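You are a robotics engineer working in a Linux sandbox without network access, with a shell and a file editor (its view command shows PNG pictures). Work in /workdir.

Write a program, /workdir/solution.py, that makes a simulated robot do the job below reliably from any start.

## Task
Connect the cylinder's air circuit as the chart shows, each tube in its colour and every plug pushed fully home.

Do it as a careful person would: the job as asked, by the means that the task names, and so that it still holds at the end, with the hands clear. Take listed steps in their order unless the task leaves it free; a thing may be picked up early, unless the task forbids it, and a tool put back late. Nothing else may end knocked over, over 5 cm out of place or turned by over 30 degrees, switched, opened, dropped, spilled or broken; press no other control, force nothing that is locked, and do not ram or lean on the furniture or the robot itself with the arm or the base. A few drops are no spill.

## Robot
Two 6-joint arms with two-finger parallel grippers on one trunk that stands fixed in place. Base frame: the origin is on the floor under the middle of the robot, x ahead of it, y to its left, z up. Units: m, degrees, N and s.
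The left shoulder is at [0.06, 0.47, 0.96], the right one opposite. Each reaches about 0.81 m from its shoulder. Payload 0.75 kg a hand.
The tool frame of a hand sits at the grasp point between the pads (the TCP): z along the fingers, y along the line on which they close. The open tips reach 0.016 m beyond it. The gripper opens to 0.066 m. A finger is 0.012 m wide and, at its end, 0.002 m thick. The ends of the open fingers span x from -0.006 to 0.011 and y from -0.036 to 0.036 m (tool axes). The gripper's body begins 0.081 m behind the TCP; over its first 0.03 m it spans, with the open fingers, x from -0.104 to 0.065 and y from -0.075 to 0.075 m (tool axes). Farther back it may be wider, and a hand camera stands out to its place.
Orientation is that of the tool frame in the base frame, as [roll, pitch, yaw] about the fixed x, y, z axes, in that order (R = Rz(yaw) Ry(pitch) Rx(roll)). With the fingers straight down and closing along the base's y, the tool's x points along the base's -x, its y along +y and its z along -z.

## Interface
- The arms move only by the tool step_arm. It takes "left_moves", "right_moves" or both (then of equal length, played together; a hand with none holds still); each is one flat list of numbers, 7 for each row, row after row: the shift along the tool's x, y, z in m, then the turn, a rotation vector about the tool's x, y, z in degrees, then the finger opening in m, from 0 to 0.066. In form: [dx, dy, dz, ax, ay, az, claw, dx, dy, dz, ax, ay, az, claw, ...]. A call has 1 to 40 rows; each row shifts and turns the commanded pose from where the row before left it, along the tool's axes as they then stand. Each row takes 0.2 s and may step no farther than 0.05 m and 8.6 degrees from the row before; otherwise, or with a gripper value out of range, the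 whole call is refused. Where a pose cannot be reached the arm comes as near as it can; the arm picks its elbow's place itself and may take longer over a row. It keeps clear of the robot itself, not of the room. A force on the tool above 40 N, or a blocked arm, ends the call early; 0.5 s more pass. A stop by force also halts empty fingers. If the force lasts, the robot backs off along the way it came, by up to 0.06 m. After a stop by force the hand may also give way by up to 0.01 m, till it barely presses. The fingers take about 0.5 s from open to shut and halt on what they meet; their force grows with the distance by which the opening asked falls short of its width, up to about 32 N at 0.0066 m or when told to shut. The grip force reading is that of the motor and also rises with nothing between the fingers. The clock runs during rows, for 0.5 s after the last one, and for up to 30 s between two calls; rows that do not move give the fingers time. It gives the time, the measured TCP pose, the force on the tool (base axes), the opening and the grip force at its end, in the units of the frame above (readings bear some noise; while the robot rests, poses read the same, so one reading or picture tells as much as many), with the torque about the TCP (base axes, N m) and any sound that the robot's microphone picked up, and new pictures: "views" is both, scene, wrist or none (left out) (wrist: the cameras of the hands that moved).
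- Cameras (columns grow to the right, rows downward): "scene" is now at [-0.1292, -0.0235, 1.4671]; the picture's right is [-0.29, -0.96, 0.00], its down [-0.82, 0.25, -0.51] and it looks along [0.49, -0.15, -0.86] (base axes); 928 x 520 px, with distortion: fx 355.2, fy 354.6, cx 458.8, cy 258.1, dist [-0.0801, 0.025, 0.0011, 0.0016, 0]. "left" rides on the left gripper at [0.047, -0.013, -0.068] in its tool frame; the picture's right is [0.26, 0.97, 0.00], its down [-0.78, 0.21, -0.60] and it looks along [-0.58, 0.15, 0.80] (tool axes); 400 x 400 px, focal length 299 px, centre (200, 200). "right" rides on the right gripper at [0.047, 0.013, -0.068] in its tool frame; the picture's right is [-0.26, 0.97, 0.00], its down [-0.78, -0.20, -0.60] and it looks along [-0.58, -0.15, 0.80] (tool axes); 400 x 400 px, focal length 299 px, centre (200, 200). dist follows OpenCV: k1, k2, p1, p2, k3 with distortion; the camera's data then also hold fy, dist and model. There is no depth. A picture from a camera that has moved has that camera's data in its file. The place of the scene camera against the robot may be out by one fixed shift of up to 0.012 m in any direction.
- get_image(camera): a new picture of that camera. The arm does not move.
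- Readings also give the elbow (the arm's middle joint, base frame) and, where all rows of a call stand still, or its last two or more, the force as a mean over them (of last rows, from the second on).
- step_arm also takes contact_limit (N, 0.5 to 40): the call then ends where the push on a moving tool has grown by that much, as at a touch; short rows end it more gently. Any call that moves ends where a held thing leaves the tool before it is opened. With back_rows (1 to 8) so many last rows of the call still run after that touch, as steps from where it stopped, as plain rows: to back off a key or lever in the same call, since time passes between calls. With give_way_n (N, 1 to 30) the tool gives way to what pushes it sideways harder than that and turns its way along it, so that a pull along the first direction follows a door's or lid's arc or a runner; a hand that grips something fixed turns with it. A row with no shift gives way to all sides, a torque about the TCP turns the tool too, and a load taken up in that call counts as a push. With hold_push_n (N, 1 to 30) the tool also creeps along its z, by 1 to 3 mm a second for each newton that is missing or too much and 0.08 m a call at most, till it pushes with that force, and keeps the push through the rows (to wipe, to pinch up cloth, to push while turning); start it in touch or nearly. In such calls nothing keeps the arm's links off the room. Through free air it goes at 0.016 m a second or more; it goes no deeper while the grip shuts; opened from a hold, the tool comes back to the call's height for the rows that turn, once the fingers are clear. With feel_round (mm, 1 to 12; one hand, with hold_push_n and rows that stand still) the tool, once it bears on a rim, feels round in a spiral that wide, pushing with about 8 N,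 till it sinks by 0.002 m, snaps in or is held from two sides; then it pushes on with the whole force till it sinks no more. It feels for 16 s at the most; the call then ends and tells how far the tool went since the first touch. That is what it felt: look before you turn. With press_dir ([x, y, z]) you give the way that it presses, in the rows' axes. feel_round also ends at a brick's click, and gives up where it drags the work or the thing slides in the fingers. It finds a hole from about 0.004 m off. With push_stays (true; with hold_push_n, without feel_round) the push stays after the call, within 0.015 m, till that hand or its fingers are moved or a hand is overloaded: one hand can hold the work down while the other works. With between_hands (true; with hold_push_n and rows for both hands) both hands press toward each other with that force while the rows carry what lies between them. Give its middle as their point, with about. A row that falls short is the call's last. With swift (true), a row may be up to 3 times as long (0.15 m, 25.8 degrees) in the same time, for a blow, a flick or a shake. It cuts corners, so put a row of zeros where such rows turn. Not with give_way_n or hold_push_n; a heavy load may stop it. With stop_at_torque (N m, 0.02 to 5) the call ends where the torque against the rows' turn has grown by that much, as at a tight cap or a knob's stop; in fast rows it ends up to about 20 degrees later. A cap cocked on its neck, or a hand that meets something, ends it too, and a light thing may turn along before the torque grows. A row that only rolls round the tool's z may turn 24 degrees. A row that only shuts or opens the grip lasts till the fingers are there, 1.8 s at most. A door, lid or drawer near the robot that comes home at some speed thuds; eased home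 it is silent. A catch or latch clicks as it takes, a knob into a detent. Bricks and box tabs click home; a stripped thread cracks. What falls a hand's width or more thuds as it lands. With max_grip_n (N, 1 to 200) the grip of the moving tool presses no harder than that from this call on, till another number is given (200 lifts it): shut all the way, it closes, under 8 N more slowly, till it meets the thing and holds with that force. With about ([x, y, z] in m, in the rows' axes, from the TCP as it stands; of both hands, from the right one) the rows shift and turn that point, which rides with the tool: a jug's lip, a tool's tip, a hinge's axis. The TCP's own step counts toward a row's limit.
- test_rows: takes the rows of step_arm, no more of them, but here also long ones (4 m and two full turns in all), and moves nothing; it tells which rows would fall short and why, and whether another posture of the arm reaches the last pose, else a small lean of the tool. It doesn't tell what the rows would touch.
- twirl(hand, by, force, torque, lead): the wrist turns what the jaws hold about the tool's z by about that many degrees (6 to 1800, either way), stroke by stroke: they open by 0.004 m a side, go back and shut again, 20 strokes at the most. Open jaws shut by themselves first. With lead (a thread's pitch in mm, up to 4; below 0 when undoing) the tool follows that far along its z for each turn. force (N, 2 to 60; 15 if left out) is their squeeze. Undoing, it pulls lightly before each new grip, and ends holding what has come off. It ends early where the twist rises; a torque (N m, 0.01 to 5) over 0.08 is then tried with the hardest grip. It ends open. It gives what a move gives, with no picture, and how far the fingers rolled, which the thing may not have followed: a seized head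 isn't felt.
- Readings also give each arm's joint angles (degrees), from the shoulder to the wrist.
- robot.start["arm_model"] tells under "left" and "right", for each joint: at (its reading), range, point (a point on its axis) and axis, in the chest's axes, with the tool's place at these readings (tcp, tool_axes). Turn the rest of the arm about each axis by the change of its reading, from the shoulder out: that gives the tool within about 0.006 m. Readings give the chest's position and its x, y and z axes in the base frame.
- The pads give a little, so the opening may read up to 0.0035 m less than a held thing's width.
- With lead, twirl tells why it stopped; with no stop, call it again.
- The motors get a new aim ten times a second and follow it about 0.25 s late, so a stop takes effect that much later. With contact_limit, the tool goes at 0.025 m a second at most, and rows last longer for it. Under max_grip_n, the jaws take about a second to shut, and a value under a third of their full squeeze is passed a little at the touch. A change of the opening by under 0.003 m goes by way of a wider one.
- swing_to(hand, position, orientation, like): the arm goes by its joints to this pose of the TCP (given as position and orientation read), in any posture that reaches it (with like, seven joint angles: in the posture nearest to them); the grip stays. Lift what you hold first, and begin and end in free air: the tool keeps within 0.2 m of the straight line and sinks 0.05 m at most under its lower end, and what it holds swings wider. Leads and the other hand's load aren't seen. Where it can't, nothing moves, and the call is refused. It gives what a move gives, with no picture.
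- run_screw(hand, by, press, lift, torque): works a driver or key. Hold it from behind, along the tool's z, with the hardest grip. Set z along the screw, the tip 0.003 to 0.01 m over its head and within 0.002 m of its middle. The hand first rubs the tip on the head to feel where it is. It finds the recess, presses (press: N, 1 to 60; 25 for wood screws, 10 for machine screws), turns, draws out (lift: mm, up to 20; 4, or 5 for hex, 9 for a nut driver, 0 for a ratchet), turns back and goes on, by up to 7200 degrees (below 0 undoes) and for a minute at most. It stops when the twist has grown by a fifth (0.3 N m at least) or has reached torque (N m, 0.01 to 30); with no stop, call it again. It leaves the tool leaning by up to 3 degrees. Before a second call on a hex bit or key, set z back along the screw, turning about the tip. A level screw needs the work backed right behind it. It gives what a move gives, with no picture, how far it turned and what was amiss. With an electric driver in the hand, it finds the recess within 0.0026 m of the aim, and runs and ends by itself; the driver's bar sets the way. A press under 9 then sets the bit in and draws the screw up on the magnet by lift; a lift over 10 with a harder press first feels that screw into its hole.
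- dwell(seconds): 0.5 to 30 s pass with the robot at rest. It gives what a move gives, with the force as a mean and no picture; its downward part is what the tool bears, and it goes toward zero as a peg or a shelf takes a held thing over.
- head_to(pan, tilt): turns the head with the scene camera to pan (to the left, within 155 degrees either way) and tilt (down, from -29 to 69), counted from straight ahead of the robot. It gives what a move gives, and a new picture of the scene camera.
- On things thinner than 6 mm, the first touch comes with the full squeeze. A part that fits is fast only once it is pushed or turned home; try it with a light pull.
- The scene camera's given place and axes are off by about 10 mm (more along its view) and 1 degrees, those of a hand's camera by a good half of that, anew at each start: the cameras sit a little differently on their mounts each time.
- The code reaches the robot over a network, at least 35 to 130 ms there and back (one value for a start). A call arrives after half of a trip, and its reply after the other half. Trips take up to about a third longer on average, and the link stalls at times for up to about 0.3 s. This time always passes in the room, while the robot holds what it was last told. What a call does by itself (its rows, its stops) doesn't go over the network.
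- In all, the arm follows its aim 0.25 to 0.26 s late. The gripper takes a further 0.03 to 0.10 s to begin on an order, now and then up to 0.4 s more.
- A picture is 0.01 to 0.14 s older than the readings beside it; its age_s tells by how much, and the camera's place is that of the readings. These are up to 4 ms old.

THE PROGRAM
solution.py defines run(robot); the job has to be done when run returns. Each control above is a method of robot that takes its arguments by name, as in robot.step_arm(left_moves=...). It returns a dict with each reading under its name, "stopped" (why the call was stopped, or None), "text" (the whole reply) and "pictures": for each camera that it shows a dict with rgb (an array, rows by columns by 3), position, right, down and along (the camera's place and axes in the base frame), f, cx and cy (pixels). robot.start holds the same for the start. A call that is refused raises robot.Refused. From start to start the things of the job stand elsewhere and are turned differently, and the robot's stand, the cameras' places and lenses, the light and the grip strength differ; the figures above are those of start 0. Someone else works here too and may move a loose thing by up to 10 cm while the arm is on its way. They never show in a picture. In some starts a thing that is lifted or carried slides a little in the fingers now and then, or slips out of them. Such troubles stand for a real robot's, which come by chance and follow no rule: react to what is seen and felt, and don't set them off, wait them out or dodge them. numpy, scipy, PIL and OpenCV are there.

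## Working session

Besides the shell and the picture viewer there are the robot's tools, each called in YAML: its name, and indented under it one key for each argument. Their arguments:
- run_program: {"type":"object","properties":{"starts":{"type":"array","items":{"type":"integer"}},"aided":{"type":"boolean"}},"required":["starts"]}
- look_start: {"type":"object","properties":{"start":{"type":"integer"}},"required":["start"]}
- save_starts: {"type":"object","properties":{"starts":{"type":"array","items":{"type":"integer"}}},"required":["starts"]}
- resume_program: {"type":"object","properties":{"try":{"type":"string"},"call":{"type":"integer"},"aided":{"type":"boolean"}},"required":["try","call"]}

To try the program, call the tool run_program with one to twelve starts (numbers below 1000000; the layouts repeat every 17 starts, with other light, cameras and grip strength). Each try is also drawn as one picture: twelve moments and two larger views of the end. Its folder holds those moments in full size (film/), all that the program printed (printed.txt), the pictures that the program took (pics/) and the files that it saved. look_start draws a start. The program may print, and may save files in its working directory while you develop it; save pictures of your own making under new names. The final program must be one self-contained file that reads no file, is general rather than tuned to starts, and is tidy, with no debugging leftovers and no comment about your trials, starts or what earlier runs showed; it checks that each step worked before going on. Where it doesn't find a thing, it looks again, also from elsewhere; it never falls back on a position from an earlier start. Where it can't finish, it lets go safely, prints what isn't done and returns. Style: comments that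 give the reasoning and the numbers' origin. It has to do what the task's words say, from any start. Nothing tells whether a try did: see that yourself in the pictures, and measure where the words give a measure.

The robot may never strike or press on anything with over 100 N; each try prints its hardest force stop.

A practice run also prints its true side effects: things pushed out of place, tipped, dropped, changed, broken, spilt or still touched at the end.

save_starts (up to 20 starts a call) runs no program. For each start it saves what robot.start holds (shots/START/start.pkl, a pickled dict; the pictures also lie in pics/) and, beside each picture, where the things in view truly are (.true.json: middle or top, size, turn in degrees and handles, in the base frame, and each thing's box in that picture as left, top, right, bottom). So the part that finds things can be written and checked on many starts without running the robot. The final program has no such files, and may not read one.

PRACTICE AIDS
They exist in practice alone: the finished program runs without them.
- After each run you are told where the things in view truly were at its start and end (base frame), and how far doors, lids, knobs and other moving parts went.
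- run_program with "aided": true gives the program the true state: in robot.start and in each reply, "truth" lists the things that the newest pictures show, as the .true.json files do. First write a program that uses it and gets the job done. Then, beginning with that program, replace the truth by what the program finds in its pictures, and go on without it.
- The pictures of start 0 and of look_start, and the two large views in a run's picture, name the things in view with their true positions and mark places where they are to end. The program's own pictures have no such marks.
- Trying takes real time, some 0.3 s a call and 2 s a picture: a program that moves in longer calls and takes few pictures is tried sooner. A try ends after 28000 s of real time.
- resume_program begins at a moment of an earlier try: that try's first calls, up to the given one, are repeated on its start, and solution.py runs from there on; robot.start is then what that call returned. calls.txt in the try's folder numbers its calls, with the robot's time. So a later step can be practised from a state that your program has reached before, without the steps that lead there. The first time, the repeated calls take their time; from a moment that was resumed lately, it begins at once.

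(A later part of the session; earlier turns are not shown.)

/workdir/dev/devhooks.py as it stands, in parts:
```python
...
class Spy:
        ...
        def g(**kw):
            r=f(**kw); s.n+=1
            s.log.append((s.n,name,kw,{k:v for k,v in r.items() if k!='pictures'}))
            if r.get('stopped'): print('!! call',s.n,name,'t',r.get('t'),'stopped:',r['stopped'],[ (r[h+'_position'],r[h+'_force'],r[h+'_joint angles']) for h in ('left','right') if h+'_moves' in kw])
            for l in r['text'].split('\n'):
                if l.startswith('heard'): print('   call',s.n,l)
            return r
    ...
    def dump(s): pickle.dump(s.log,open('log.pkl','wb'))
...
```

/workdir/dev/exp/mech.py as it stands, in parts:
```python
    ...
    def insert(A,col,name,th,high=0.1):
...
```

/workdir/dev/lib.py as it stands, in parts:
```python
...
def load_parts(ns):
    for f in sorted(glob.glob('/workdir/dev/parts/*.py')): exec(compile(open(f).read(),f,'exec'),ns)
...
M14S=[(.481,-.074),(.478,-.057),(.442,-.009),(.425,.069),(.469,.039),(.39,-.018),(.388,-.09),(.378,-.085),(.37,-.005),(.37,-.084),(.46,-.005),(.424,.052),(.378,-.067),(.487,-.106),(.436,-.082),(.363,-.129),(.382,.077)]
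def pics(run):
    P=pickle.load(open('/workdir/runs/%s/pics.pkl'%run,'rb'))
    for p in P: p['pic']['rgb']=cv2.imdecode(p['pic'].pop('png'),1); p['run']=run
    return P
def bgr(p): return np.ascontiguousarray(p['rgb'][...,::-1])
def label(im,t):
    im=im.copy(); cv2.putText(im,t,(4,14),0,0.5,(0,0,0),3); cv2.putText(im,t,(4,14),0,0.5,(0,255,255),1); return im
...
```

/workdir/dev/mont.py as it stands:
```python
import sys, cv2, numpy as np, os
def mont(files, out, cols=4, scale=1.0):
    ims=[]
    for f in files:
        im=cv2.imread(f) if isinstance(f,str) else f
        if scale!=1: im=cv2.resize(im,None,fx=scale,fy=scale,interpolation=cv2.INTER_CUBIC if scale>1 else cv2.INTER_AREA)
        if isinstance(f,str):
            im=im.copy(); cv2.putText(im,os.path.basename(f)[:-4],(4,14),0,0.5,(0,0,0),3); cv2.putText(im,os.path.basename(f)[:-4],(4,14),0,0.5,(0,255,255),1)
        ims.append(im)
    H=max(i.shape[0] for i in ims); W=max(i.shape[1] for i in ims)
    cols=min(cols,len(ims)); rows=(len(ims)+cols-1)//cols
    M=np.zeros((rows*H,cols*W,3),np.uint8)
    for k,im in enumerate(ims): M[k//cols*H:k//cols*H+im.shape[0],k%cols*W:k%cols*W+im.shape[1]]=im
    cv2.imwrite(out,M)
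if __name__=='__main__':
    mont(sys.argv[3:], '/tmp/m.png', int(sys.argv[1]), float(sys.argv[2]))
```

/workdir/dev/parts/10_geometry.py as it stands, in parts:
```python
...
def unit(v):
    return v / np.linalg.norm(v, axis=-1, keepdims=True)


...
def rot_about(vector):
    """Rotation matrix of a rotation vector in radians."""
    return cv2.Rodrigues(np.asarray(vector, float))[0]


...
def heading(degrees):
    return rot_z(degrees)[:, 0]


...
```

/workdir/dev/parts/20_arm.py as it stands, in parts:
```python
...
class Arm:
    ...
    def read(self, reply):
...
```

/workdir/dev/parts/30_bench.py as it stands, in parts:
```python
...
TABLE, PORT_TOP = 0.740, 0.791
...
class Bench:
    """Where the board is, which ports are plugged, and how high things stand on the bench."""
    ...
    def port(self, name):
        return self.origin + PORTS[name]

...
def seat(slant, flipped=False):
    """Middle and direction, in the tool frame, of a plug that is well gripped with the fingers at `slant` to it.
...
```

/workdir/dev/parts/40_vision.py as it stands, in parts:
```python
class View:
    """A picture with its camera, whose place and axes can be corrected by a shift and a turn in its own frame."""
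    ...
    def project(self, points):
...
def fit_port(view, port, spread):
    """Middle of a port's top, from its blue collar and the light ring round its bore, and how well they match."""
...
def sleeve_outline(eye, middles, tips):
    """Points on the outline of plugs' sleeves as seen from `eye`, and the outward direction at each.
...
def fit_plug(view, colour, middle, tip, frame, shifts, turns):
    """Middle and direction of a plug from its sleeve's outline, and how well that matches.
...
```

View /tmp/m.png

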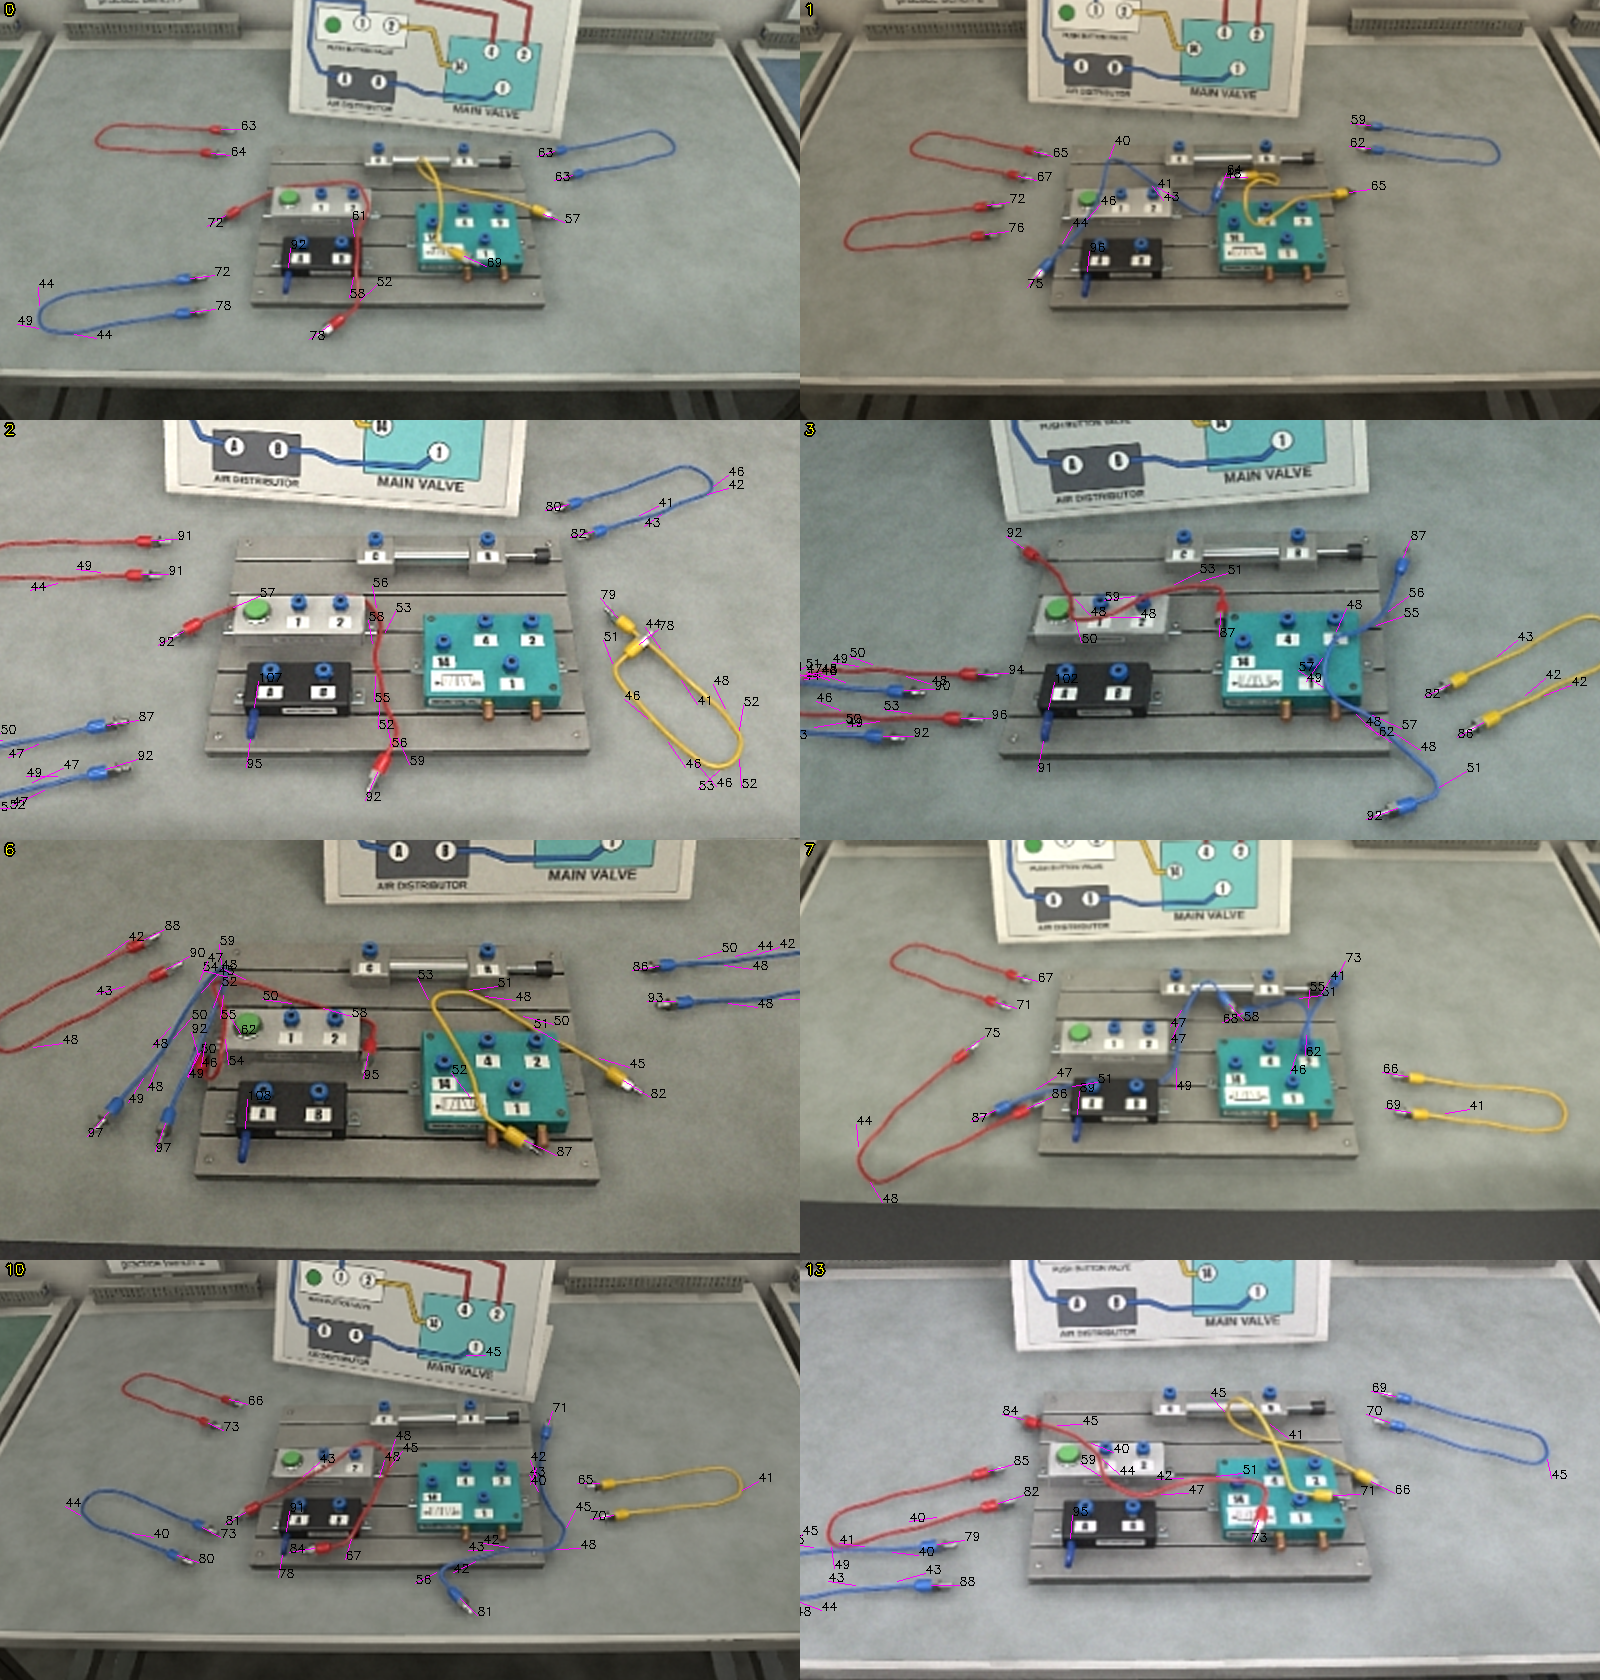

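```bash
cd /workdir/dev; cat >> lib.py <<'E'

def dots(im,view,pts,col,s=1,r=1):
    for u in view.project(np.asarray(pts).reshape(-1,3)):
        if np.all(np.abs(u)<5000): cv2.circle(im,tuple(np.round(((u+0.5)*s-0.5)*8).astype(int)),int(r*8),col,-1,cv2.LINE_AA,3)
def mm(v): return (np.asarray(v)*1000).round(1)
E
cat > /tmp/t2.py <<'E'
import sys,time; sys.path.insert(0,'/workdir/dev')
from lib import *; load_parts(globals())
ims=[]
for s in (0,1,2,3,6,10,13,15):
    P=pics('015_start%d'%s)
    B=Bench(np.array([*M14S[s],PORT_TOP]))
    for p in P:
        w=p['tag'].split()
        if w[0] not in('held','port'): continue
        v=View(p['pic']); col=w[-1]; t0=time.time()
        m,t=seat(54); m=p['place']+p['axes']@m; t=p['axes']@t
        m2,t2,q=fit_plug(v,col,m,t,p['axes'],(0.005,0.003,0.005),(3,10,3))
        im=bgr(p['pic']); dots(im,v,sleeve_outline(v.place,m2[None],t2[None])[0],(0,255,0))
        lm,lt=(m2-p['place'])@p['axes'],t2@p['axes']
        line='%d %s %-16s plug %s slant %.0f side %.0f q %.2f gap %.4f'%(s,p['cam'][0],p['tag'],mm(lm),np.degrees(np.arctan2(lt[0],lt[2])),np.degrees(lt[1]),q,p['gap'])
        if w[0]=='port':
            o,q2=fit_port(v,B.port(w[1]),0.012)
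            dots(im,v,o+np.array([heading(a) for a in range(0,360,15)])*0.0075,(0,0,255))
            line+=' port %s q %.2f'%(mm(o-B.port(w[1])),q2)
        print(line,'%.1fs'%(time.time()-t0))
        if w[0]=='held' or w[1] in('M14','M4'): ims.append(label(im,'%d %s'%(s,p['tag'])))
mont(ims[:20],'/tmp/m.png',5,0.8)
E
python3 /tmp/t2.py
```

```text
0 l held red         plug [15.8  0.6  8.9] slant 61 side -2 q 0.64 gap 0.0113 0.1s
0 l port P1 red      plug [15.5  0.3  8.8] slant 53 side -1 q 0.70 gap 0.0113 port [-19.7   3.1   1.6] q 0.61 0.2s
0 l port A red       plug [15.2  0.6  9. ] slant 54 side -1 q 0.70 gap 0.0113 port [-19.9   4.3   2.2] q 0.62 0.2s
0 l port M14 red     plug [15.7  0.7  8.4] slant 53 side -0 q 0.71 gap 0.0113 port [-17.3   7.    1.5] q 0.58 0.2s
0 l port C red       plug [16.2  0.6  8.8] slant 53 side -1 q 0.68 gap 0.0113 port [-18.5   4.7   1.5] q 0.62 0.2s
0 r held yellow      plug [16.3  2.9 13.6] slant 57 side -1 q 0.74 gap 0.0127 0.1s
0 r port M1 yellow   plug [14.8  3.  14.6] slant 57 side -1 q 0.73 gap 0.0124 port [-11.9  -1.2  -7.5] q 0.30 0.2s
0 r port M4 yellow   plug [15.2  3.3 14.7] slant 56 side 1 q 0.72 gap 0.0124 port [-10.4   0.4  -8.7] q 0.41 0.2s
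0 r port R yellow    plug [15.2  3.1 14.3] slant 56 side -0 q 0.69 gap 0.0124 port [-9.6  2.  -8.6] q 0.43 0.2s
0 r port B yellow    plug [15.6  3.1 13.6] slant 56 side -1 q 0.69 gap 0.0124 port [-12.3  -7.9  -7.5] q 0.50 0.2s
1 l held blue        plug [ 5.   0.6 17.1] slant 65 side -0 q 0.73 gap 0.0133 0.1s
1 l port P1 blue     plug [ 2.8  0.1 20.1] slant 59 side 3 q 0.70 gap 0.0133 port [ -4.6 -17.7  -0.5] q 0.41 0.2s
1 l port A blue      plug [ 1.9 -0.  20.4] slant 54 side 4 q 0.67 gap 0.0133 port [ -4.8 -17.4  -0.1] q 0.39 0.2s
1 l port M14 blue    plug [ 1.7 -1.1 21.2] slant 51 side 0 q 0.60 gap 0.0133 port [ -3.1 -17.5  -1.1] q 0.37 0.2s
1 l port C blue      plug [ 3.2  0.1 19.9] slant 62 side 2 q 0.69 gap 0.0133 port [ -3.9 -17.2  -0.9] q 0.36 0.2s
1 r held yellow      plug [ 6.9 -1.4 21.8] slant 65 side -2 q 0.77 gap 0.0137 0.1s
1 r port M1 yellow   plug [ 2.6 -1.3 24. ] slant 54 side -3 q 0.76 gap 0.0137 port [  3.9 -14.3   4.9] q 0.54 0.2s
1 r port M4 yellow   plug [ 2.8 -1.1 24.4] slant 54 side -2 q 0.76 gap 0.0137 port [  3.8 -14.8   4.8] q 0.54 0.2s
1 r port R yellow    plug [ 2.2 -1.4 24.6] slant 54 side -1 q 0.71 gap 0.0137 port [  4.8 -14.6   4.4] q 0.55 0.2s
1 r port B yellow    plug [ 2.7 -1.2 23.3] slant 54 side -1 q 0.69 gap 0.0137 port [  3.6 -13.4   5.1] q 0.62 0.2s
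2 l held red         plug [ 6.2  5.  15. ] slant 62 side 1 q 0.73 gap 0.0135 0.1s
2 l port P1 red      plug [ 3.   4.6 18.6] slant 51 side 2 q 0.74 gap 0.0129 port [-18.5 -14.5   0.9] q 0.46 0.2s
2 l port A red       plug [ 3.5  4.3 17.6] slant 52 side 2 q 0.74 gap 0.0129 port [-19.5 -13.3   1.8] q 0.48 0.2s
2 l port M14 red     plug [ 4.   3.5 16.5] slant 51 side -0 q 0.68 gap 0.0129 port [-17.3 -12.7   0.4] q 0.43 0.2s
2 l port C red       plug [ 3.9  5.  17.8] slant 57 side -0 q 0.68 gap 0.0123 port [-17.2 -13.7   0.4] q 0.46 0.2s
2 r held yellow      plug [15.9  0.1 12.9] slant 69 side 2 q 0.78 gap 0.0138 0.1s
2 r port M1 yellow   plug [11.1  1.  17.1] slant 53 side 1 q 0.76 gap 0.0138 port [ 0.5  1.1 -1. ] q 0.00 0.2s
2 r port M4 yellow   plug [10.   1.1 19.5] slant 55 side -4 q 0.69 gap 0.0123 port [ 0.5  1.2 -0.9] q 0.00 0.2s
2 r port R yellow    plug [10.5  0.8 19.5] slant 55 side -4 q 0.72 gap 0.0123 port [ 0.4  1.4 -0.6] q 0.00 0.2s
2 r port B yellow    plug [14.1  2.6 13.2] slant 63 side -1 q 0.63 gap 0.0123 port [-0.2  1.3 -0.9] q 0.00 0.2s
3 l held red         plug [-6.5  1.9 28.8] slant 71 side -1 q 0.77 gap 0.0134 0.1s
3 l port P1 red      plug [-11.8   1.8  34.4] slant 56 side -1 q 0.72 gap 0.0134 port [19.2 10.   8.6] q 0.33 0.2s
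3 l port A red       plug [-10.5   1.6  32.3] slant 58 side 0 q 0.67 gap 0.0134 port [18.3  8.7  9.8] q 0.39 0.2s
3 l port M14 red     plug [-6.5  1.  27.1] slant 70 side 0 q 0.64 gap 0.0134 port [21.   2.7  7.7] q 0.33 0.2s
3 l port C red       plug [-12.7   2.1  34.6] slant 50 side 2 q 0.68 gap 0.0134 port [20.5  7.5  7.9] q 0.32 0.2s
3 r held blue        plug [-1.3  3.5 18. ] slant 57 side -1 q 0.64 gap 0.0116 0.1s
3 r port M1 blue     plug [-2.7  4.  16.6] slant 57 side -1 q 0.67 gap 0.0116 port [-1.5  9.1  1.6] q 0.43 0.2s
3 r port M4 blue     plug [ 1.2  4.9 10.7] slant 59 side -0 q 0.58 gap 0.0116 port [-1.7  8.6  1.8] q 0.46 0.2s
3 r port R blue      plug [-3.5  3.9 17.5] slant 55 side 1 q 0.66 gap 0.0116 port [-0.4 11.1  2. ] q 0.46 0.2s
3 r port B blue      plug [-3.2  3.5 17.9] slant 55 side 0 q 0.63 gap 0.0116 port [-1.5  4.7  0.8] q 0.49 0.2s
6 l held red         plug [ 2.5  2.5 29.5] slant 63 side -2 q 0.71 gap 0.0116 0.1s
6 l port P1 red      plug [ 1.7  2.  29.9] slant 54 side -2 q 0.65 gap 0.0116 port [-13.9   2.8   0.2] q 0.59 0.2s
6 l port A red       plug [ 1.9  2.2 30.4] slant 56 side -2 q 0.70 gap 0.0116 port [-16.1   3.6   1.1] q 0.60 0.2s
6 l port M14 red     plug [ 2.8  2.5 29.7] slant 55 side 0 q 0.71 gap 0.0116 port [-14.4   4.9  -0.9] q 0.55 0.2s
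6 l port C red       plug [ 3.3  2.3 29.4] slant 59 side -1 q 0.64 gap 0.0116 port [-11.9   3.9  -0.9] q 0.57 0.2s
6 r held yellow      plug [ 7.6 -3.3  3.2] slant 64 side 0 q 0.72 gap 0.0135 0.1s
6 r port M1 yellow   plug [ 8.9 -2.4  1.5] slant 67 side 2 q 0.75 gap 0.0134 port [-15.7   7.1   8.6] q 0.43 0.2s
6 r port M4 yellow   plug [ 3.7 -4.3  7.7] slant 52 side -2 q 0.69 gap 0.0134 port [-16.5   6.7   9. ] q 0.52 0.2s
6 r port R yellow    plug [ 7.7 -3.3  2.7] slant 64 side -1 q 0.71 gap 0.0134 port [-17.3   8.3   8.4] q 0.49 0.2s
6 r port B yellow    plug [ 7.9 -2.8  2.1] slant 65 side -0 q 0.75 gap 0.0134 port [-14.2   3.1  10.3] q 0.46 0.2s
10 l held red         plug [12.1 -0.8 10.6] slant 68 side -2 q 0.73 gap 0.0135 0.1s
10 l port P1 red      plug [ 9.2 -2.5 14.9] slant 52 side -3 q 0.73 gap 0.0135 port [11.   0.2 -2.7] q 0.25 0.2s
10 l port A red       plug [ 9.7 -2.6 13.8] slant 52 side -2 q 0.71 gap 0.0135 port [ 9.7 -4.3 -1.5] q 0.22 0.2s
10 l port M14 red     plug [ 9.  -2.8 14. ] slant 52 side -3 q 0.69 gap 0.0135 port [ -8.6 -21.2  -3.7] q 0.47 0.2s
10 l port C red       plug [ 9.3 -2.3 13.4] slant 52 side -1 q 0.76 gap 0.0135 port [ -5.1   4.7 -10.5] q 0.02 0.2s
10 r held blue        plug [ 3.8  4.4 26.6] slant 58 side -0 q 0.68 gap 0.0134 0.1s
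10 r port M1 blue     plug [ 3.3  4.5 26.7] slant 54 side -1 q 0.69 gap 0.0134 port [11.2 39.3  2. ] q 0.26 0.2s
10 r port M4 blue     plug [ 4.4  5.5 25. ] slant 66 side 1 q 0.65 gap 0.0114 port [16.  -1.6  1.7] q 0.41 0.2s
10 r port R blue      plug [ 4.2  5.1 25.3] slant 65 side -0 q 0.66 gap 0.0114 port [13.4 38.8  1.4] q 0.28 0.2s
10 r port B blue      plug [ 1.8  5.  28.3] slant 54 side 0 q 0.67 gap 0.0113 port [-6.6  8.  12.3] q 0.09 0.2s
13 l held red         plug [ 5.2  4.2 14.2] slant 61 side 1 q 0.67 gap 0.0134 0.1s
13 l port P1 red      plug [ 5.   3.3 14.3] slant 52 side 3 q 0.74 gap 0.0134 port [-10.3 -12.8   0.5] q 0.44 0.2s
13 l port A red       plug [ 4.9  2.5 15.3] slant 51 side 0 q 0.69 gap 0.0134 port [-10.9 -12.1   0.8] q 0.45 0.2s
13 l port M14 red     plug [ 4.3  1.9 15.5] slant 51 side -1 q 0.69 gap 0.0134 port [ -8.1 -11.8   0.8] q 0.42 0.2s
13 l port C red       plug [ 5.1  3.3 13.9] slant 54 side 2 q 0.74 gap 0.0134 port [ -9.4 -12.3   0.6] q 0.43 0.2s
13 r held yellow      plug [12.2 -5.9 27.5] slant 58 side 0 q 0.76 gap 0.0113 0.1s
13 r port M1 yellow   plug [ 9.6 -5.4 27.2] slant 57 side 3 q 0.77 gap 0.0114 port [ -3.2 -12.6  -1.8] q 0.31 0.2s
13 r port M4 yellow   plug [ 9.  -4.7 27.2] slant 57 side 3 q 0.76 gap 0.0114 port [-17.7 -17.9   5.5] q 0.32 0.2s
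13 r port R yellow    plug [10.5 -4.9 26.2] slant 68 side 3 q 0.71 gap 0.0114 port [  2.2 -12.2  -3.6] q 0.31 0.2s
13 r port B yellow    plug [ 9.8 -5.  27. ] slant 58 side 3 q 0.73 gap 0.0114 port [ -2.7 -12.7  -2.1] q 0.63 0.2s
15 l held blue        plug [ 2.9 -2.1 18.7] slant 67 side -2 q 0.74 gap 0.0135 0.1s
15 l port P1 blue     plug [-2.  -4.  23.4] slant 50 side -4 q 0.64 gap 0.0135 port [13.7  3.   6.7] q 0.39 0.2s
15 l port A blue      plug [-1.7 -3.8 23.1] slant 50 side -4 q 0.64 gap 0.0135 port [13.5  3.6  6.7] q 0.40 0.2s
15 l port M14 blue    plug [ 2.2 -3.6 17.7] slant 64 side -1 q 0.68 gap 0.0135 port [13.3  2.5  6.2] q 0.36 0.2s
15 l port C blue      plug [ 3.4 -4.1 16.5] slant 67 side -1 q 0.66 gap 0.0135 port [16.6  2.9  6.2] q 0.38 0.2s
15 r held yellow      plug [10.   4.  18.2] slant 53 side 1 q 0.77 gap 0.0117 0.1s
15 r port M1 yellow   plug [ 8.8  4.9 18.6] slant 53 side 2 q 0.78 gap 0.0117 port [-6.3  8.7  7.7] q 0.22 0.2s
15 r port M4 yellow   plug [ 8.4  4.2 18.9] slant 53 side 1 q 0.78 gap 0.0117 port [-2.4 12.5  6.9] q 0.33 0.2s
15 r port R yellow    plug [ 7.8  4.6 19.7] slant 53 side 2 q 0.74 gap 0.0117 port [ 0.3 14.5  6.3] q 0.28 0.2s
15 r port B yellow    plug [ 8.2  4.8 18.2] slant 53 side 2 q 0.75 gap 0.0117 port [-3.9  9.5  7. ] q 0.18 0.2s
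```

View /tmp/m.png

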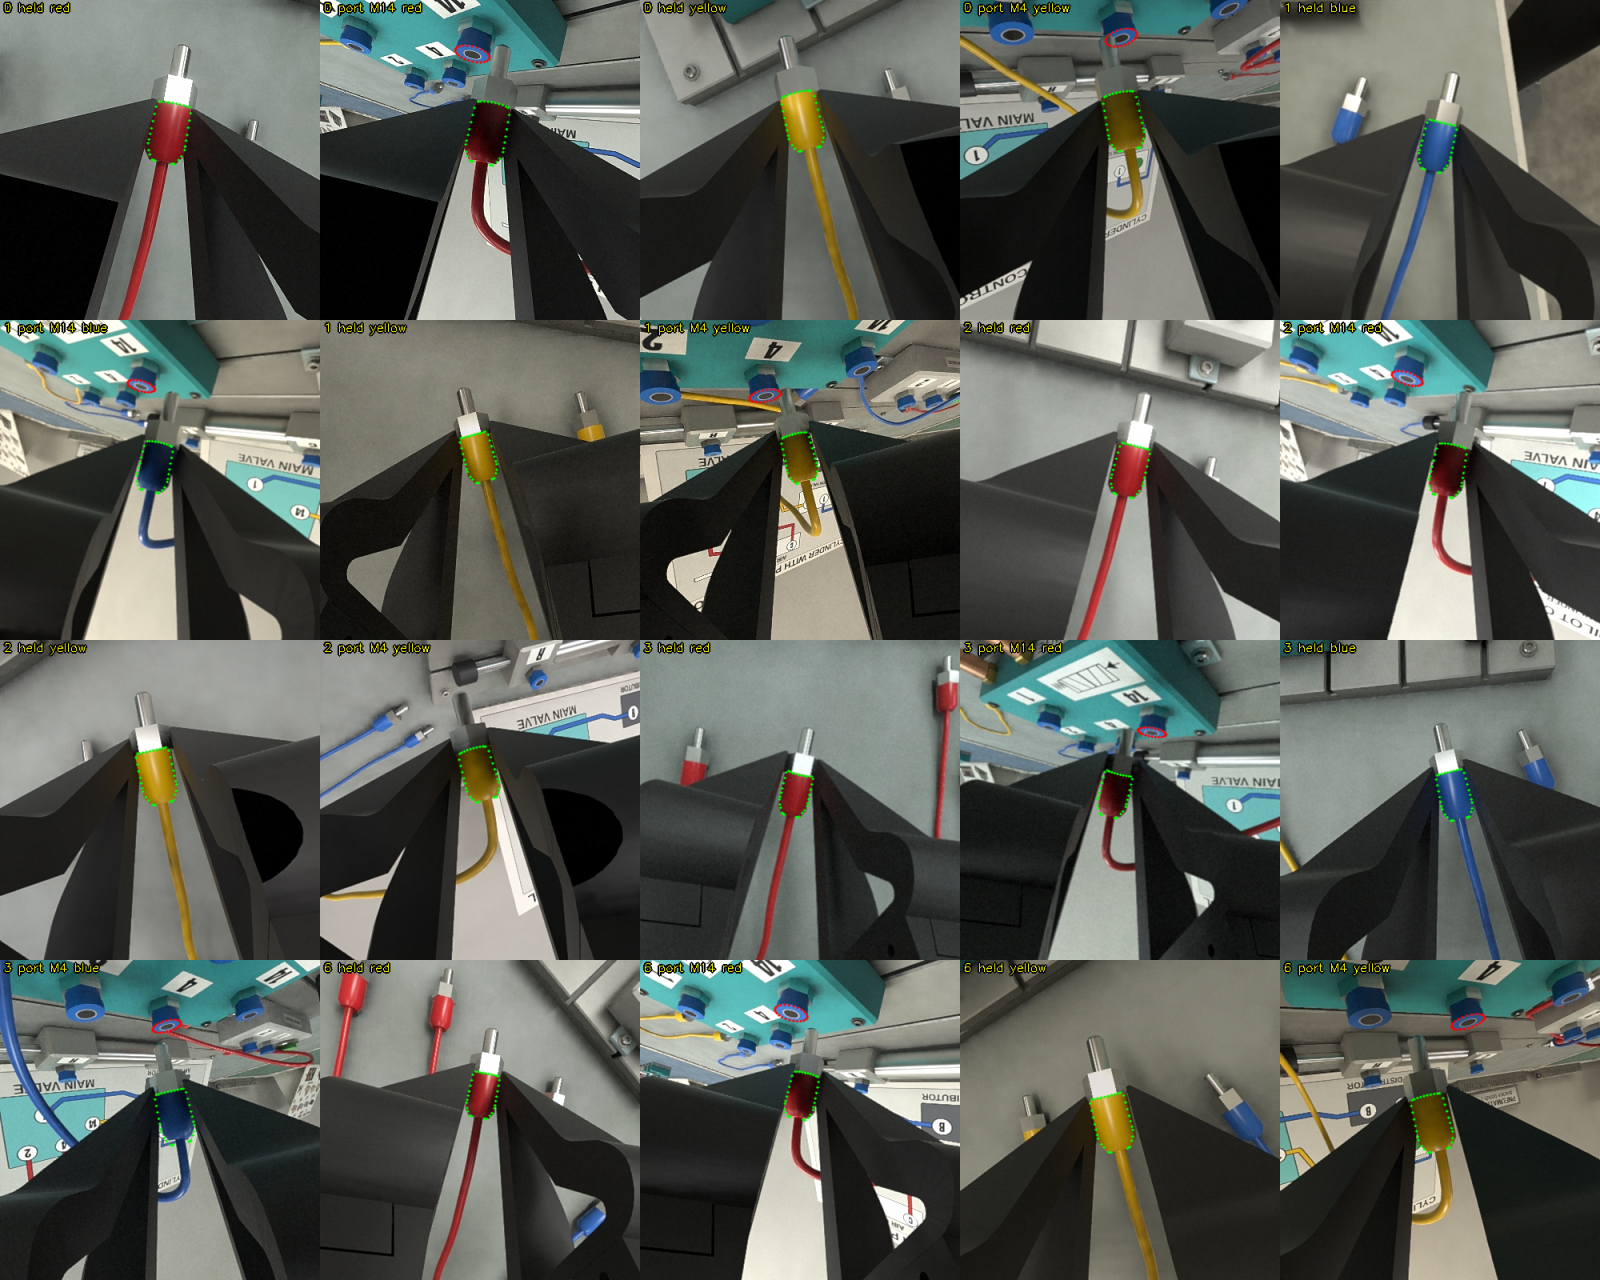

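```bash
cd /workdir/dev; cat > /tmp/t3.py <<'E'
import sys,time; sys.path.insert(0,'/workdir/dev')
from lib import *; load_parts(globals())
ims=[]
for s,tags in ((0,('held red','port M14 red')),(6,('held yellow','port M4 yellow')),(3,('held blue','port M4 blue')),(15,('held blue','port P1 blue'))):
    P=pics('015_start%d'%s)
    for p in P:
        if p['tag'] not in tags: continue
        v=View(p['pic']); col=p['tag'].split()[-1]
        m,t=seat(54); m=p['place']+p['axes']@m; t=p['axes']@t
        m2,t2,q=fit_plug(v,col,m,t,p['axes'],(0.005,0.003,0.005),(3,10,3))
        c=v.project(m2).astype(int)
        im=bgr(p['pic'])[c[1]-80:c[1]+85,c[0]-40:c[0]+40]
        im=(255*(im/255.)**0.7).astype(np.uint8)
        ims.append(cv2.resize(im,None,fx=5,fy=5,interpolation=cv2.INTER_CUBIC))
mont(ims,'/tmp/m.png',4,1)
E
python3 /tmp/t3.py
```

```text
(no output)
```

View /tmp/m.png

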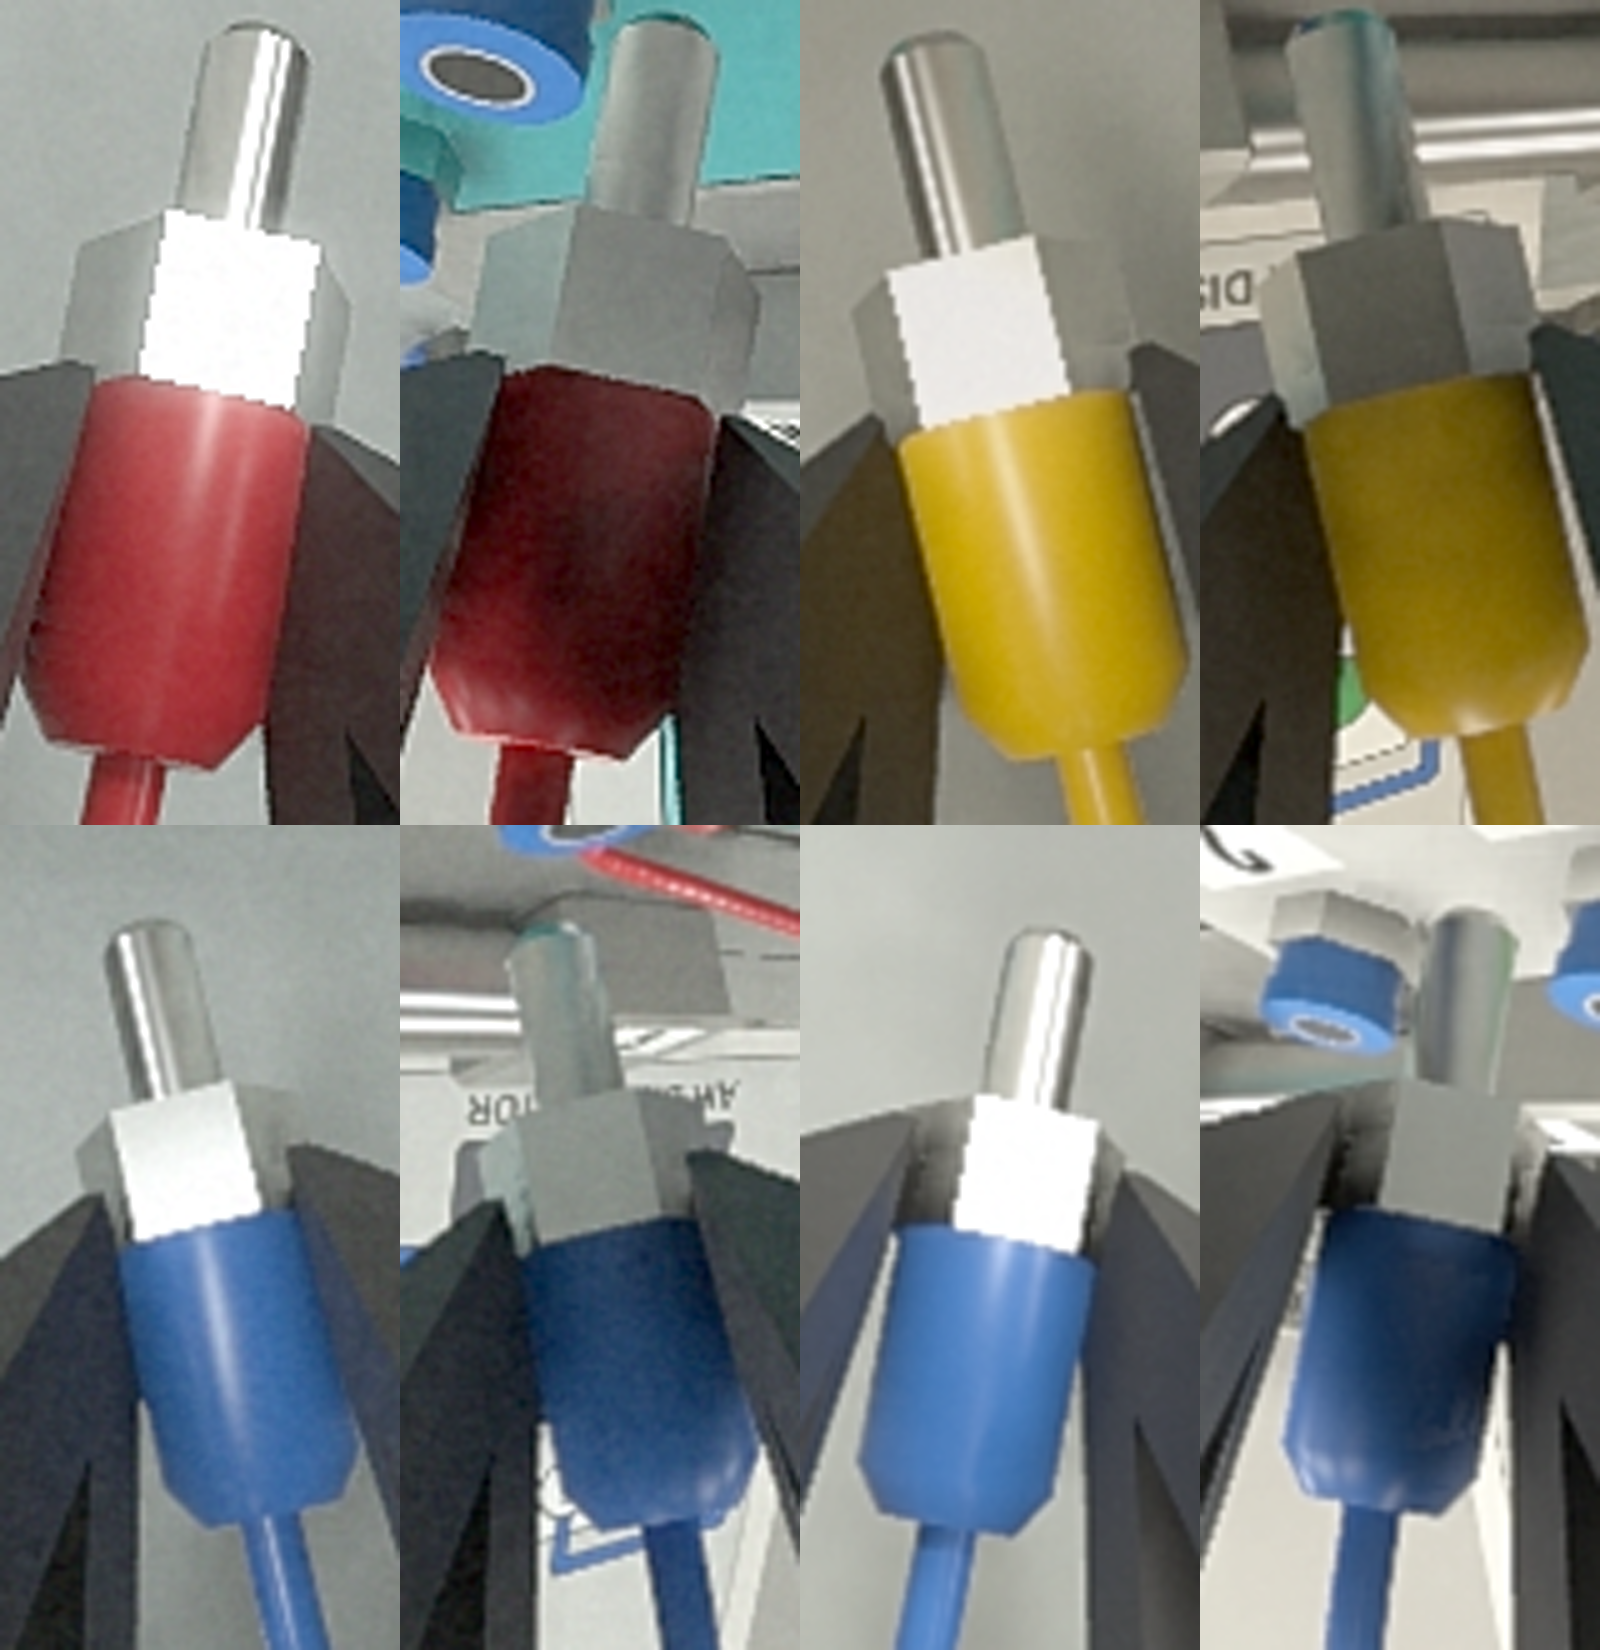

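```bash
cd /workdir/dev; cat > /tmp/edge.py <<'E'
G=dict(r0=6.,r1=6.5,r2=4.5,L1=15.3,L2=19.5,Rn=8.08,Ln=9.,rs=3.,Ls=20.3,rt=2.4,Lt=21.)
def plug_edges(eye, middle, tip, roll, G, faces=None):
    """segments (n,2,3)"""
    sight=middle-eye; aside=unit(np.cross(tip,sight)); near=np.cross(tip,aside)
    ring=lambda r,s,a: s*tip+r*(np.cos(np.radians(a))*near+np.sin(np.radians(a))*aside)
    seg=[]
    graze=lambda r: 90-np.degrees(r/1000/abs(sight@near))
    rear=180*((sight-tip*0.0195)@tip>0)
    for sg in (-1,1):
        seg+=[(ring(G['r0'],0,sg*graze(6)),ring(G['r1'],-G['L1'],sg*graze(6)),8),(ring(G['r1'],-G['L1'],sg*graze(6)),ring(G['r2'],-G['L2'],sg*graze(5)),2),
              (ring(G['r2'],-G['L2'],rear+sg*35),ring(G['r2'],-G['L2'],rear+sg*65),1),
              (ring(G['rs'],G['Ln']+1.5,sg*graze(3)),ring(G['rs'],G['Ls'],sg*graze(3)),6),
              (ring(G['rt'],G['Lt'],0),ring(G['rt'],G['Lt'],sg*40),1)]
    for a in (-90,-30,30):
        for s in (0,G['Ln']): seg.append((ring(G['Rn'],s,a+roll),ring(G['Rn'],s,a+60+roll),4))
    for a in (-90,-30,30,90): seg.append((ring(G['Rn'],0,a+roll),ring(G['Rn'],G['Ln'],a+roll),3))
    P=np.concatenate([a+np.outer((np.arange(n)+1)/(n+1),b-a) for a,b,n in seg]); T=np.concatenate([np.tile(unit(b-a),(n,1)) for a,b,n in seg])
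    return middle+P/1000,T
def normals(view,P,T):
    u=view.project(P); t=unit(view.project(P+T*1e-4)-u); return u,t[:,::-1]*[1,-1],t
OFF=np.arange(-4,4.01,0.25)
def strengths(img,u,n,t):
    pix=u[:,None,None]+n[:,None,None]*OFF[:,None,None]+t[:,None,None]*np.array([-1.,0,1])[:,None]
    prof=cv2.remap(img,pix.reshape(len(u),-1,2).astype(np.float32),None,cv2.INTER_CUBIC).reshape(len(u),len(OFF),3,3).mean(2)
    return np.linalg.norm(np.gradient(prof,0.25,axis=1),axis=2)
def search(img,u,n,t,sig):
    S=strengths(img,u,n,t)
    peak=(S[:,1:-1]>=S[:,2:])&(S[:,1:-1]>=S[:,:-2])
    val=np.where(peak,S[:,1:-1]/(S[:,1:-1]+0.25)*np.exp(-OFF[1:-1]**2/2/sig**2),0)
    k=val.argmax(1)+1; i=np.arange(len(u)); a,b,c=S[i,k-1],S[i,k],S[i,k+1]
    d=OFF[k]+0.25*np.clip(0.5*(a-c)/np.minimum(a-2*b+c,-1e-9),-1,1)
    return u+n*d[:,None],np.where(val.max(1)>0,b/(b+0.25),0),val.max(1)
def prep(p): return cv2.GaussianBlur(np.sqrt(p['rgb'].astype(np.float32)+8),(0,0),0.6)
def pose(x,m,t): return m+x[:3]/1000, rot_about(np.radians(x[3:6]))@t
def refine(view,img,m,t,roll,G,sigs=(2,1.5,1,1)):
    for sig in sigs:
        u,n,tt=normals(view,*plug_edges(view.place,m,t,roll,G)); e,w,val=search(img,u,n,tt,sig)
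        def res(x):
            return np.r_[((view.project(plug_edges(view.place,*pose(x,m,t),roll+x[6],G)[0])-e)*n).sum(1)*w,x[3:6]*0.01]
        x=np.zeros(7); r=res(x); J=np.array([(res(d*0.01)-r)/0.01 for d in np.eye(7)]).T
        for _ in range(8):
            W=1/(1+((r+J@x)/(0.3*sig))**2); x=-np.linalg.solve(J.T@(J*W[:,None])+1e-4*np.eye(7),J.T@(W*r))
        m,t=pose(x,m,t); roll=(roll+x[6]+30)%60-30
    u,n,tt=normals(view,*plug_edges(view.place,m,t,roll,G)); e,w,val=search(img,u,n,tt,0.7)
    return val.mean(),m,t,roll,(e,n,w)
def fullfit(view,img,m,t,G):
    aside=unit(np.cross(t,m-view.place)); c=m-t*0.005
    starts=[]
    for dp in (-8,0,8):
        t2=rot_about(aside*np.radians(dp))@t; m2=c+t2*0.005
        for roll in range(-25,30,10):
            starts.append((search(img,*normals(view,*plug_edges(view.place,m2,t2,roll,G)),1.5)[2].mean(),m2,t2,roll))
    starts.sort(key=lambda s:-s[0])
    return max((refine(view,img,*s[1:],G) for s in starts[:4]),key=lambda r:r[0])
E
cat > /tmp/t4.py <<'E'
import sys,time; sys.path.insert(0,'/workdir/dev')
from lib import *; load_parts(globals()); exec(open('/tmp/edge.py').read())
D=[]
for s in (0,1,2,3,6,10,13,15):
    for p in pics('015_start%d'%s):
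        w=p['tag'].split()
        if w[0] not in('held','port'): continue
        v=View(p['pic']); col=w[-1]
        m,t=seat(54); m=p['place']+p['axes']@m; t=p['axes']@t
        m2,t2,q=fit_plug(v,col,m,t,p['axes'],(0.005,0.003,0.005),(3,10,3))
        D.append([s,p,v,prep(p['pic']),m2,t2])
print([t for t in p['truth'] if 'plug' in t['name']][0])
keys=[k for k in G if k!='Rn']
for it in range(3):
    t0=time.time(); A=np.zeros((len(keys),)*2); b=np.zeros(len(keys)); F=[]
    for d in D:
        s,p,v,img,m,t=d; q,m,t,roll,(e,n,w)=f=fullfit(v,img,m,t,G); F.append(f)
        def res(x):
            G2=dict(G); G2.update({k:G[k]+dx for k,dx in zip(keys,x[7:])})
            return ((v.project(plug_edges(v.place,*pose(x,m,t),roll+x[6],G2)[0])-e)*n).sum(1)*w
        N=7+len(keys); r=res(np.zeros(N)); J=np.array([(res(dd*0.01)-r)/0.01 for dd in np.eye(N)]).T
        W=1/(1+(r/0.4)**2); H=J.T@(J*W[:,None])+1e-4*np.eye(N); g=J.T@(W*r)
        K=H[7:,:7]@np.linalg.inv(H[:7,:7]); A+=H[7:,7:]-K@H[:7,7:]; b+=g[7:]-K@g[:7]
    dx=-np.linalg.solve(A+20*np.eye(len(keys)),b)
    print(np.mean([f[0] for f in F]).round(3),'%.2fs'%((time.time()-t0)/len(D)))
    if it<2: G.update({k:G[k]+x*1.3 for k,x in zip(keys,dx)}); print({k:round(float(x),2) for k,x in G.items()})
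ims=[]; last=None
for (s,p,v,img,m0,t0),(q,m,t,roll,_) in zip(D,F):
    lt=t@p['axes']; tipd=((m+t*0.021-v.place)@v.axes)[2]
    if p['tag'].startswith('held'): print('\n',s,p['cam'][0],p['tag'].split()[-1][0],end=' ')
    print('| %.4f %2.0f %5.1f %3.0f %.2f'%(p['gap'],np.degrees(np.arctan2(lt[0],lt[2])),tipd*1000,roll,q),end=' ')
pickle.dump(G,open('/tmp/G.pkl','wb'))
E
python3 /tmp/t4.py
```

```text
{'name': 'blue tube plug', 'centre': [0.258, -0.102, 0.749], 'size': [0.015, 0.013, 0.039], 'yaw': -149.0, 'tilt': 74, 'foot_top_z': [0.735, 0.763]}
0.602 0.13s
{'r0': 6.01, 'r1': 6.52, 'r2': 4.39, 'L1': 15.46, 'L2': 19.46, 'Rn': 8.08, 'Ln': 8.95, 'rs': 2.99, 'Ls': 20.3, 'rt': 2.4, 'Lt': 20.97}
0.605 0.13s
{'r0': 6.03, 'r1': 6.55, 'r2': 4.29, 'L1': 15.57, 'L2': 19.46, 'Rn': 8.08, 'Ln': 8.92, 'rs': 3.0, 'Ls': 20.3, 'rt': 2.38, 'Lt': 21.02}
0.61 0.13s

 0 l r | 0.0113 59  79.9  -5 0.59 | 0.0113 53  81.8 -18 0.61 | 0.0113 55  81.6 -16 0.64 | 0.0113 54  82.2  -7 0.63 | 0.0113 53  82.0 -23 0.64 
 0 r y | 0.0127 60  82.1   7 0.52 | 0.0124 56  85.4  20 0.61 | 0.0124 57  83.4  29 0.60 | 0.0124 57  84.2  21 0.60 | 0.0124 56  83.5  11 0.55 
 1 l b | 0.0133 60  92.4 -28 0.56 | 0.0133 55  99.2 -26 0.60 | 0.0133 52 101.1 -18 0.63 | 0.0133 57 101.4  27 0.59 | 0.0133 61  93.6 -27 0.56 
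 1 r y | 0.0137 62  95.3   6 0.60 | 0.0137 55 100.9  27 0.58 | 0.0137 53 100.0  25 0.60 | 0.0137 51  99.0  27 0.68 | 0.0137 54 100.8  16 0.64 
 2 l r | 0.0135 66  88.0  -6 0.54 | 0.0129 51  97.1 -24 0.68 | 0.0129 50  97.4 -23 0.71 | 0.0129 55  93.7 -25 0.67 | 0.0123 58  94.5  27 0.70 
 2 r y | 0.0138 65  82.6  25 0.54 | 0.0138 55  92.6   4 0.64 | 0.0123 64  89.8 -21 0.64 | 0.0123 55  93.8  26 0.53 | 0.0123 63  85.4  26 0.63 
 3 l r | 0.0134 79  94.6  25 0.56 | 0.0134 59 107.8  26 0.64 | 0.0134 59 107.0  28 0.70 | 0.0134 71  98.6  26 0.58 | 0.0134 56 109.8   4 0.69 
 3 r b | 0.0116 56 101.3   3 0.64 | 0.0116 59  95.1  -3 0.61 | 0.0116 59  90.9   5 0.59 | 0.0116 54  98.6  18 0.69 | 0.0116 55  98.9  18 0.65 
 6 l r | 0.0116 58 105.4  -6 0.59 | 0.0116 53 109.3 -10 0.59 | 0.0116 56 105.9 -23 0.61 | 0.0116 53 106.9 -21 0.54 | 0.0116 60 105.3  -6 0.56 
 6 r y | 0.0135 60  84.6   2 0.56 | 0.0134 63  77.2  13 0.59 | 0.0134 59  85.7  26 0.61 | 0.0134 64  77.6  21 0.53 | 0.0134 63  77.7  25 0.55 
 10 l r | 0.0135 64  82.9  -3 0.57 | 0.0135 58  87.4 -12 0.65 | 0.0135 56  89.3  -7 0.64 | 0.0135 58  87.9 -13 0.63 | 0.0135 55  90.7  -6 0.68 
 10 r b | 0.0134 58 103.8  -2 0.58 | 0.0134 57 102.6  -1 0.56 | 0.0114 64  98.1  29 0.58 | 0.0114 63  99.7  24 0.60 | 0.0113 60 102.6  15 0.64 
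 13 l r | 0.0134 58  93.6  -4 0.64 | 0.0134 51  95.2  -7 0.69 | 0.0134 51  94.7  -8 0.68 | 0.0134 57  94.1 -14 0.65 | 0.0134 51  95.1  -8 0.68 
 13 r y | 0.0113 59  97.5  26 0.54 | 0.0114 60  97.4  18 0.63 | 0.0114 58  97.9  20 0.59 | 0.0114 64  93.9  23 0.62 | 0.0114 63  93.5 -24 0.62 
 15 l b | 0.0135 57  98.3  -4 0.59 | 0.0135 56 103.8 -16 0.61 | 0.0135 56 103.9 -25 0.63 | 0.0135 68  91.1  20 0.58 | 0.0135 74  88.0  27 0.57 
 15 r y | 0.0117 54  93.5  26 0.58 | 0.0117 52  93.4 -22 0.62 | 0.0117 44  96.4  25 0.56 | 0.0117 54  93.1  20 0.59 | 0.0117 54  93.1  18 0.61 
```

```bash
cd /workdir/dev; cat > /tmp/t3.py <<'E'
import sys,time; sys.path.insert(0,'/workdir/dev')
from lib import *; load_parts(globals()); exec(open('/tmp/edge.py').read())
ims=[]
for s,tags in ((0,('held red','port P1 red','port M14 red','port C red')),(15,('held blue','port P1 blue','port M14 blue','port C blue'))):
    P=pics('015_start%d'%s)
    for p in P:
        if p['tag'] not in tags: continue
        v=View(p['pic']); col=p['tag'].split()[-1]
        m,t=seat(54); m=p['place']+p['axes']@m; t=p['axes']@t
        m2,t2,q=fit_plug(v,col,m,t,p['axes'],(0.005,0.003,0.005),(3,10,3))
        q,m,t,roll,(e,n,w)=fullfit(v,prep(p['pic']),m2,t2,G)
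        c=v.project(m2).astype(int)
        im=(255*(bgr(p['pic'])/255.)**0.7).astype(np.uint8); im=cv2.resize(im,None,fx=5,fy=5,interpolation=cv2.INTER_CUBIC)
        dots(im,v,plug_edges(v.place,m,t,roll,G)[0],(0,255,0),5,2)
        ims.append(im[5*(c[1]-80):5*(c[1]+85),5*(c[0]-40):5*(c[0]+40)])
mont(ims,'/tmp/m.png',4,0.8)
E
python3 /tmp/t3.py
```

```text
(no output)
```

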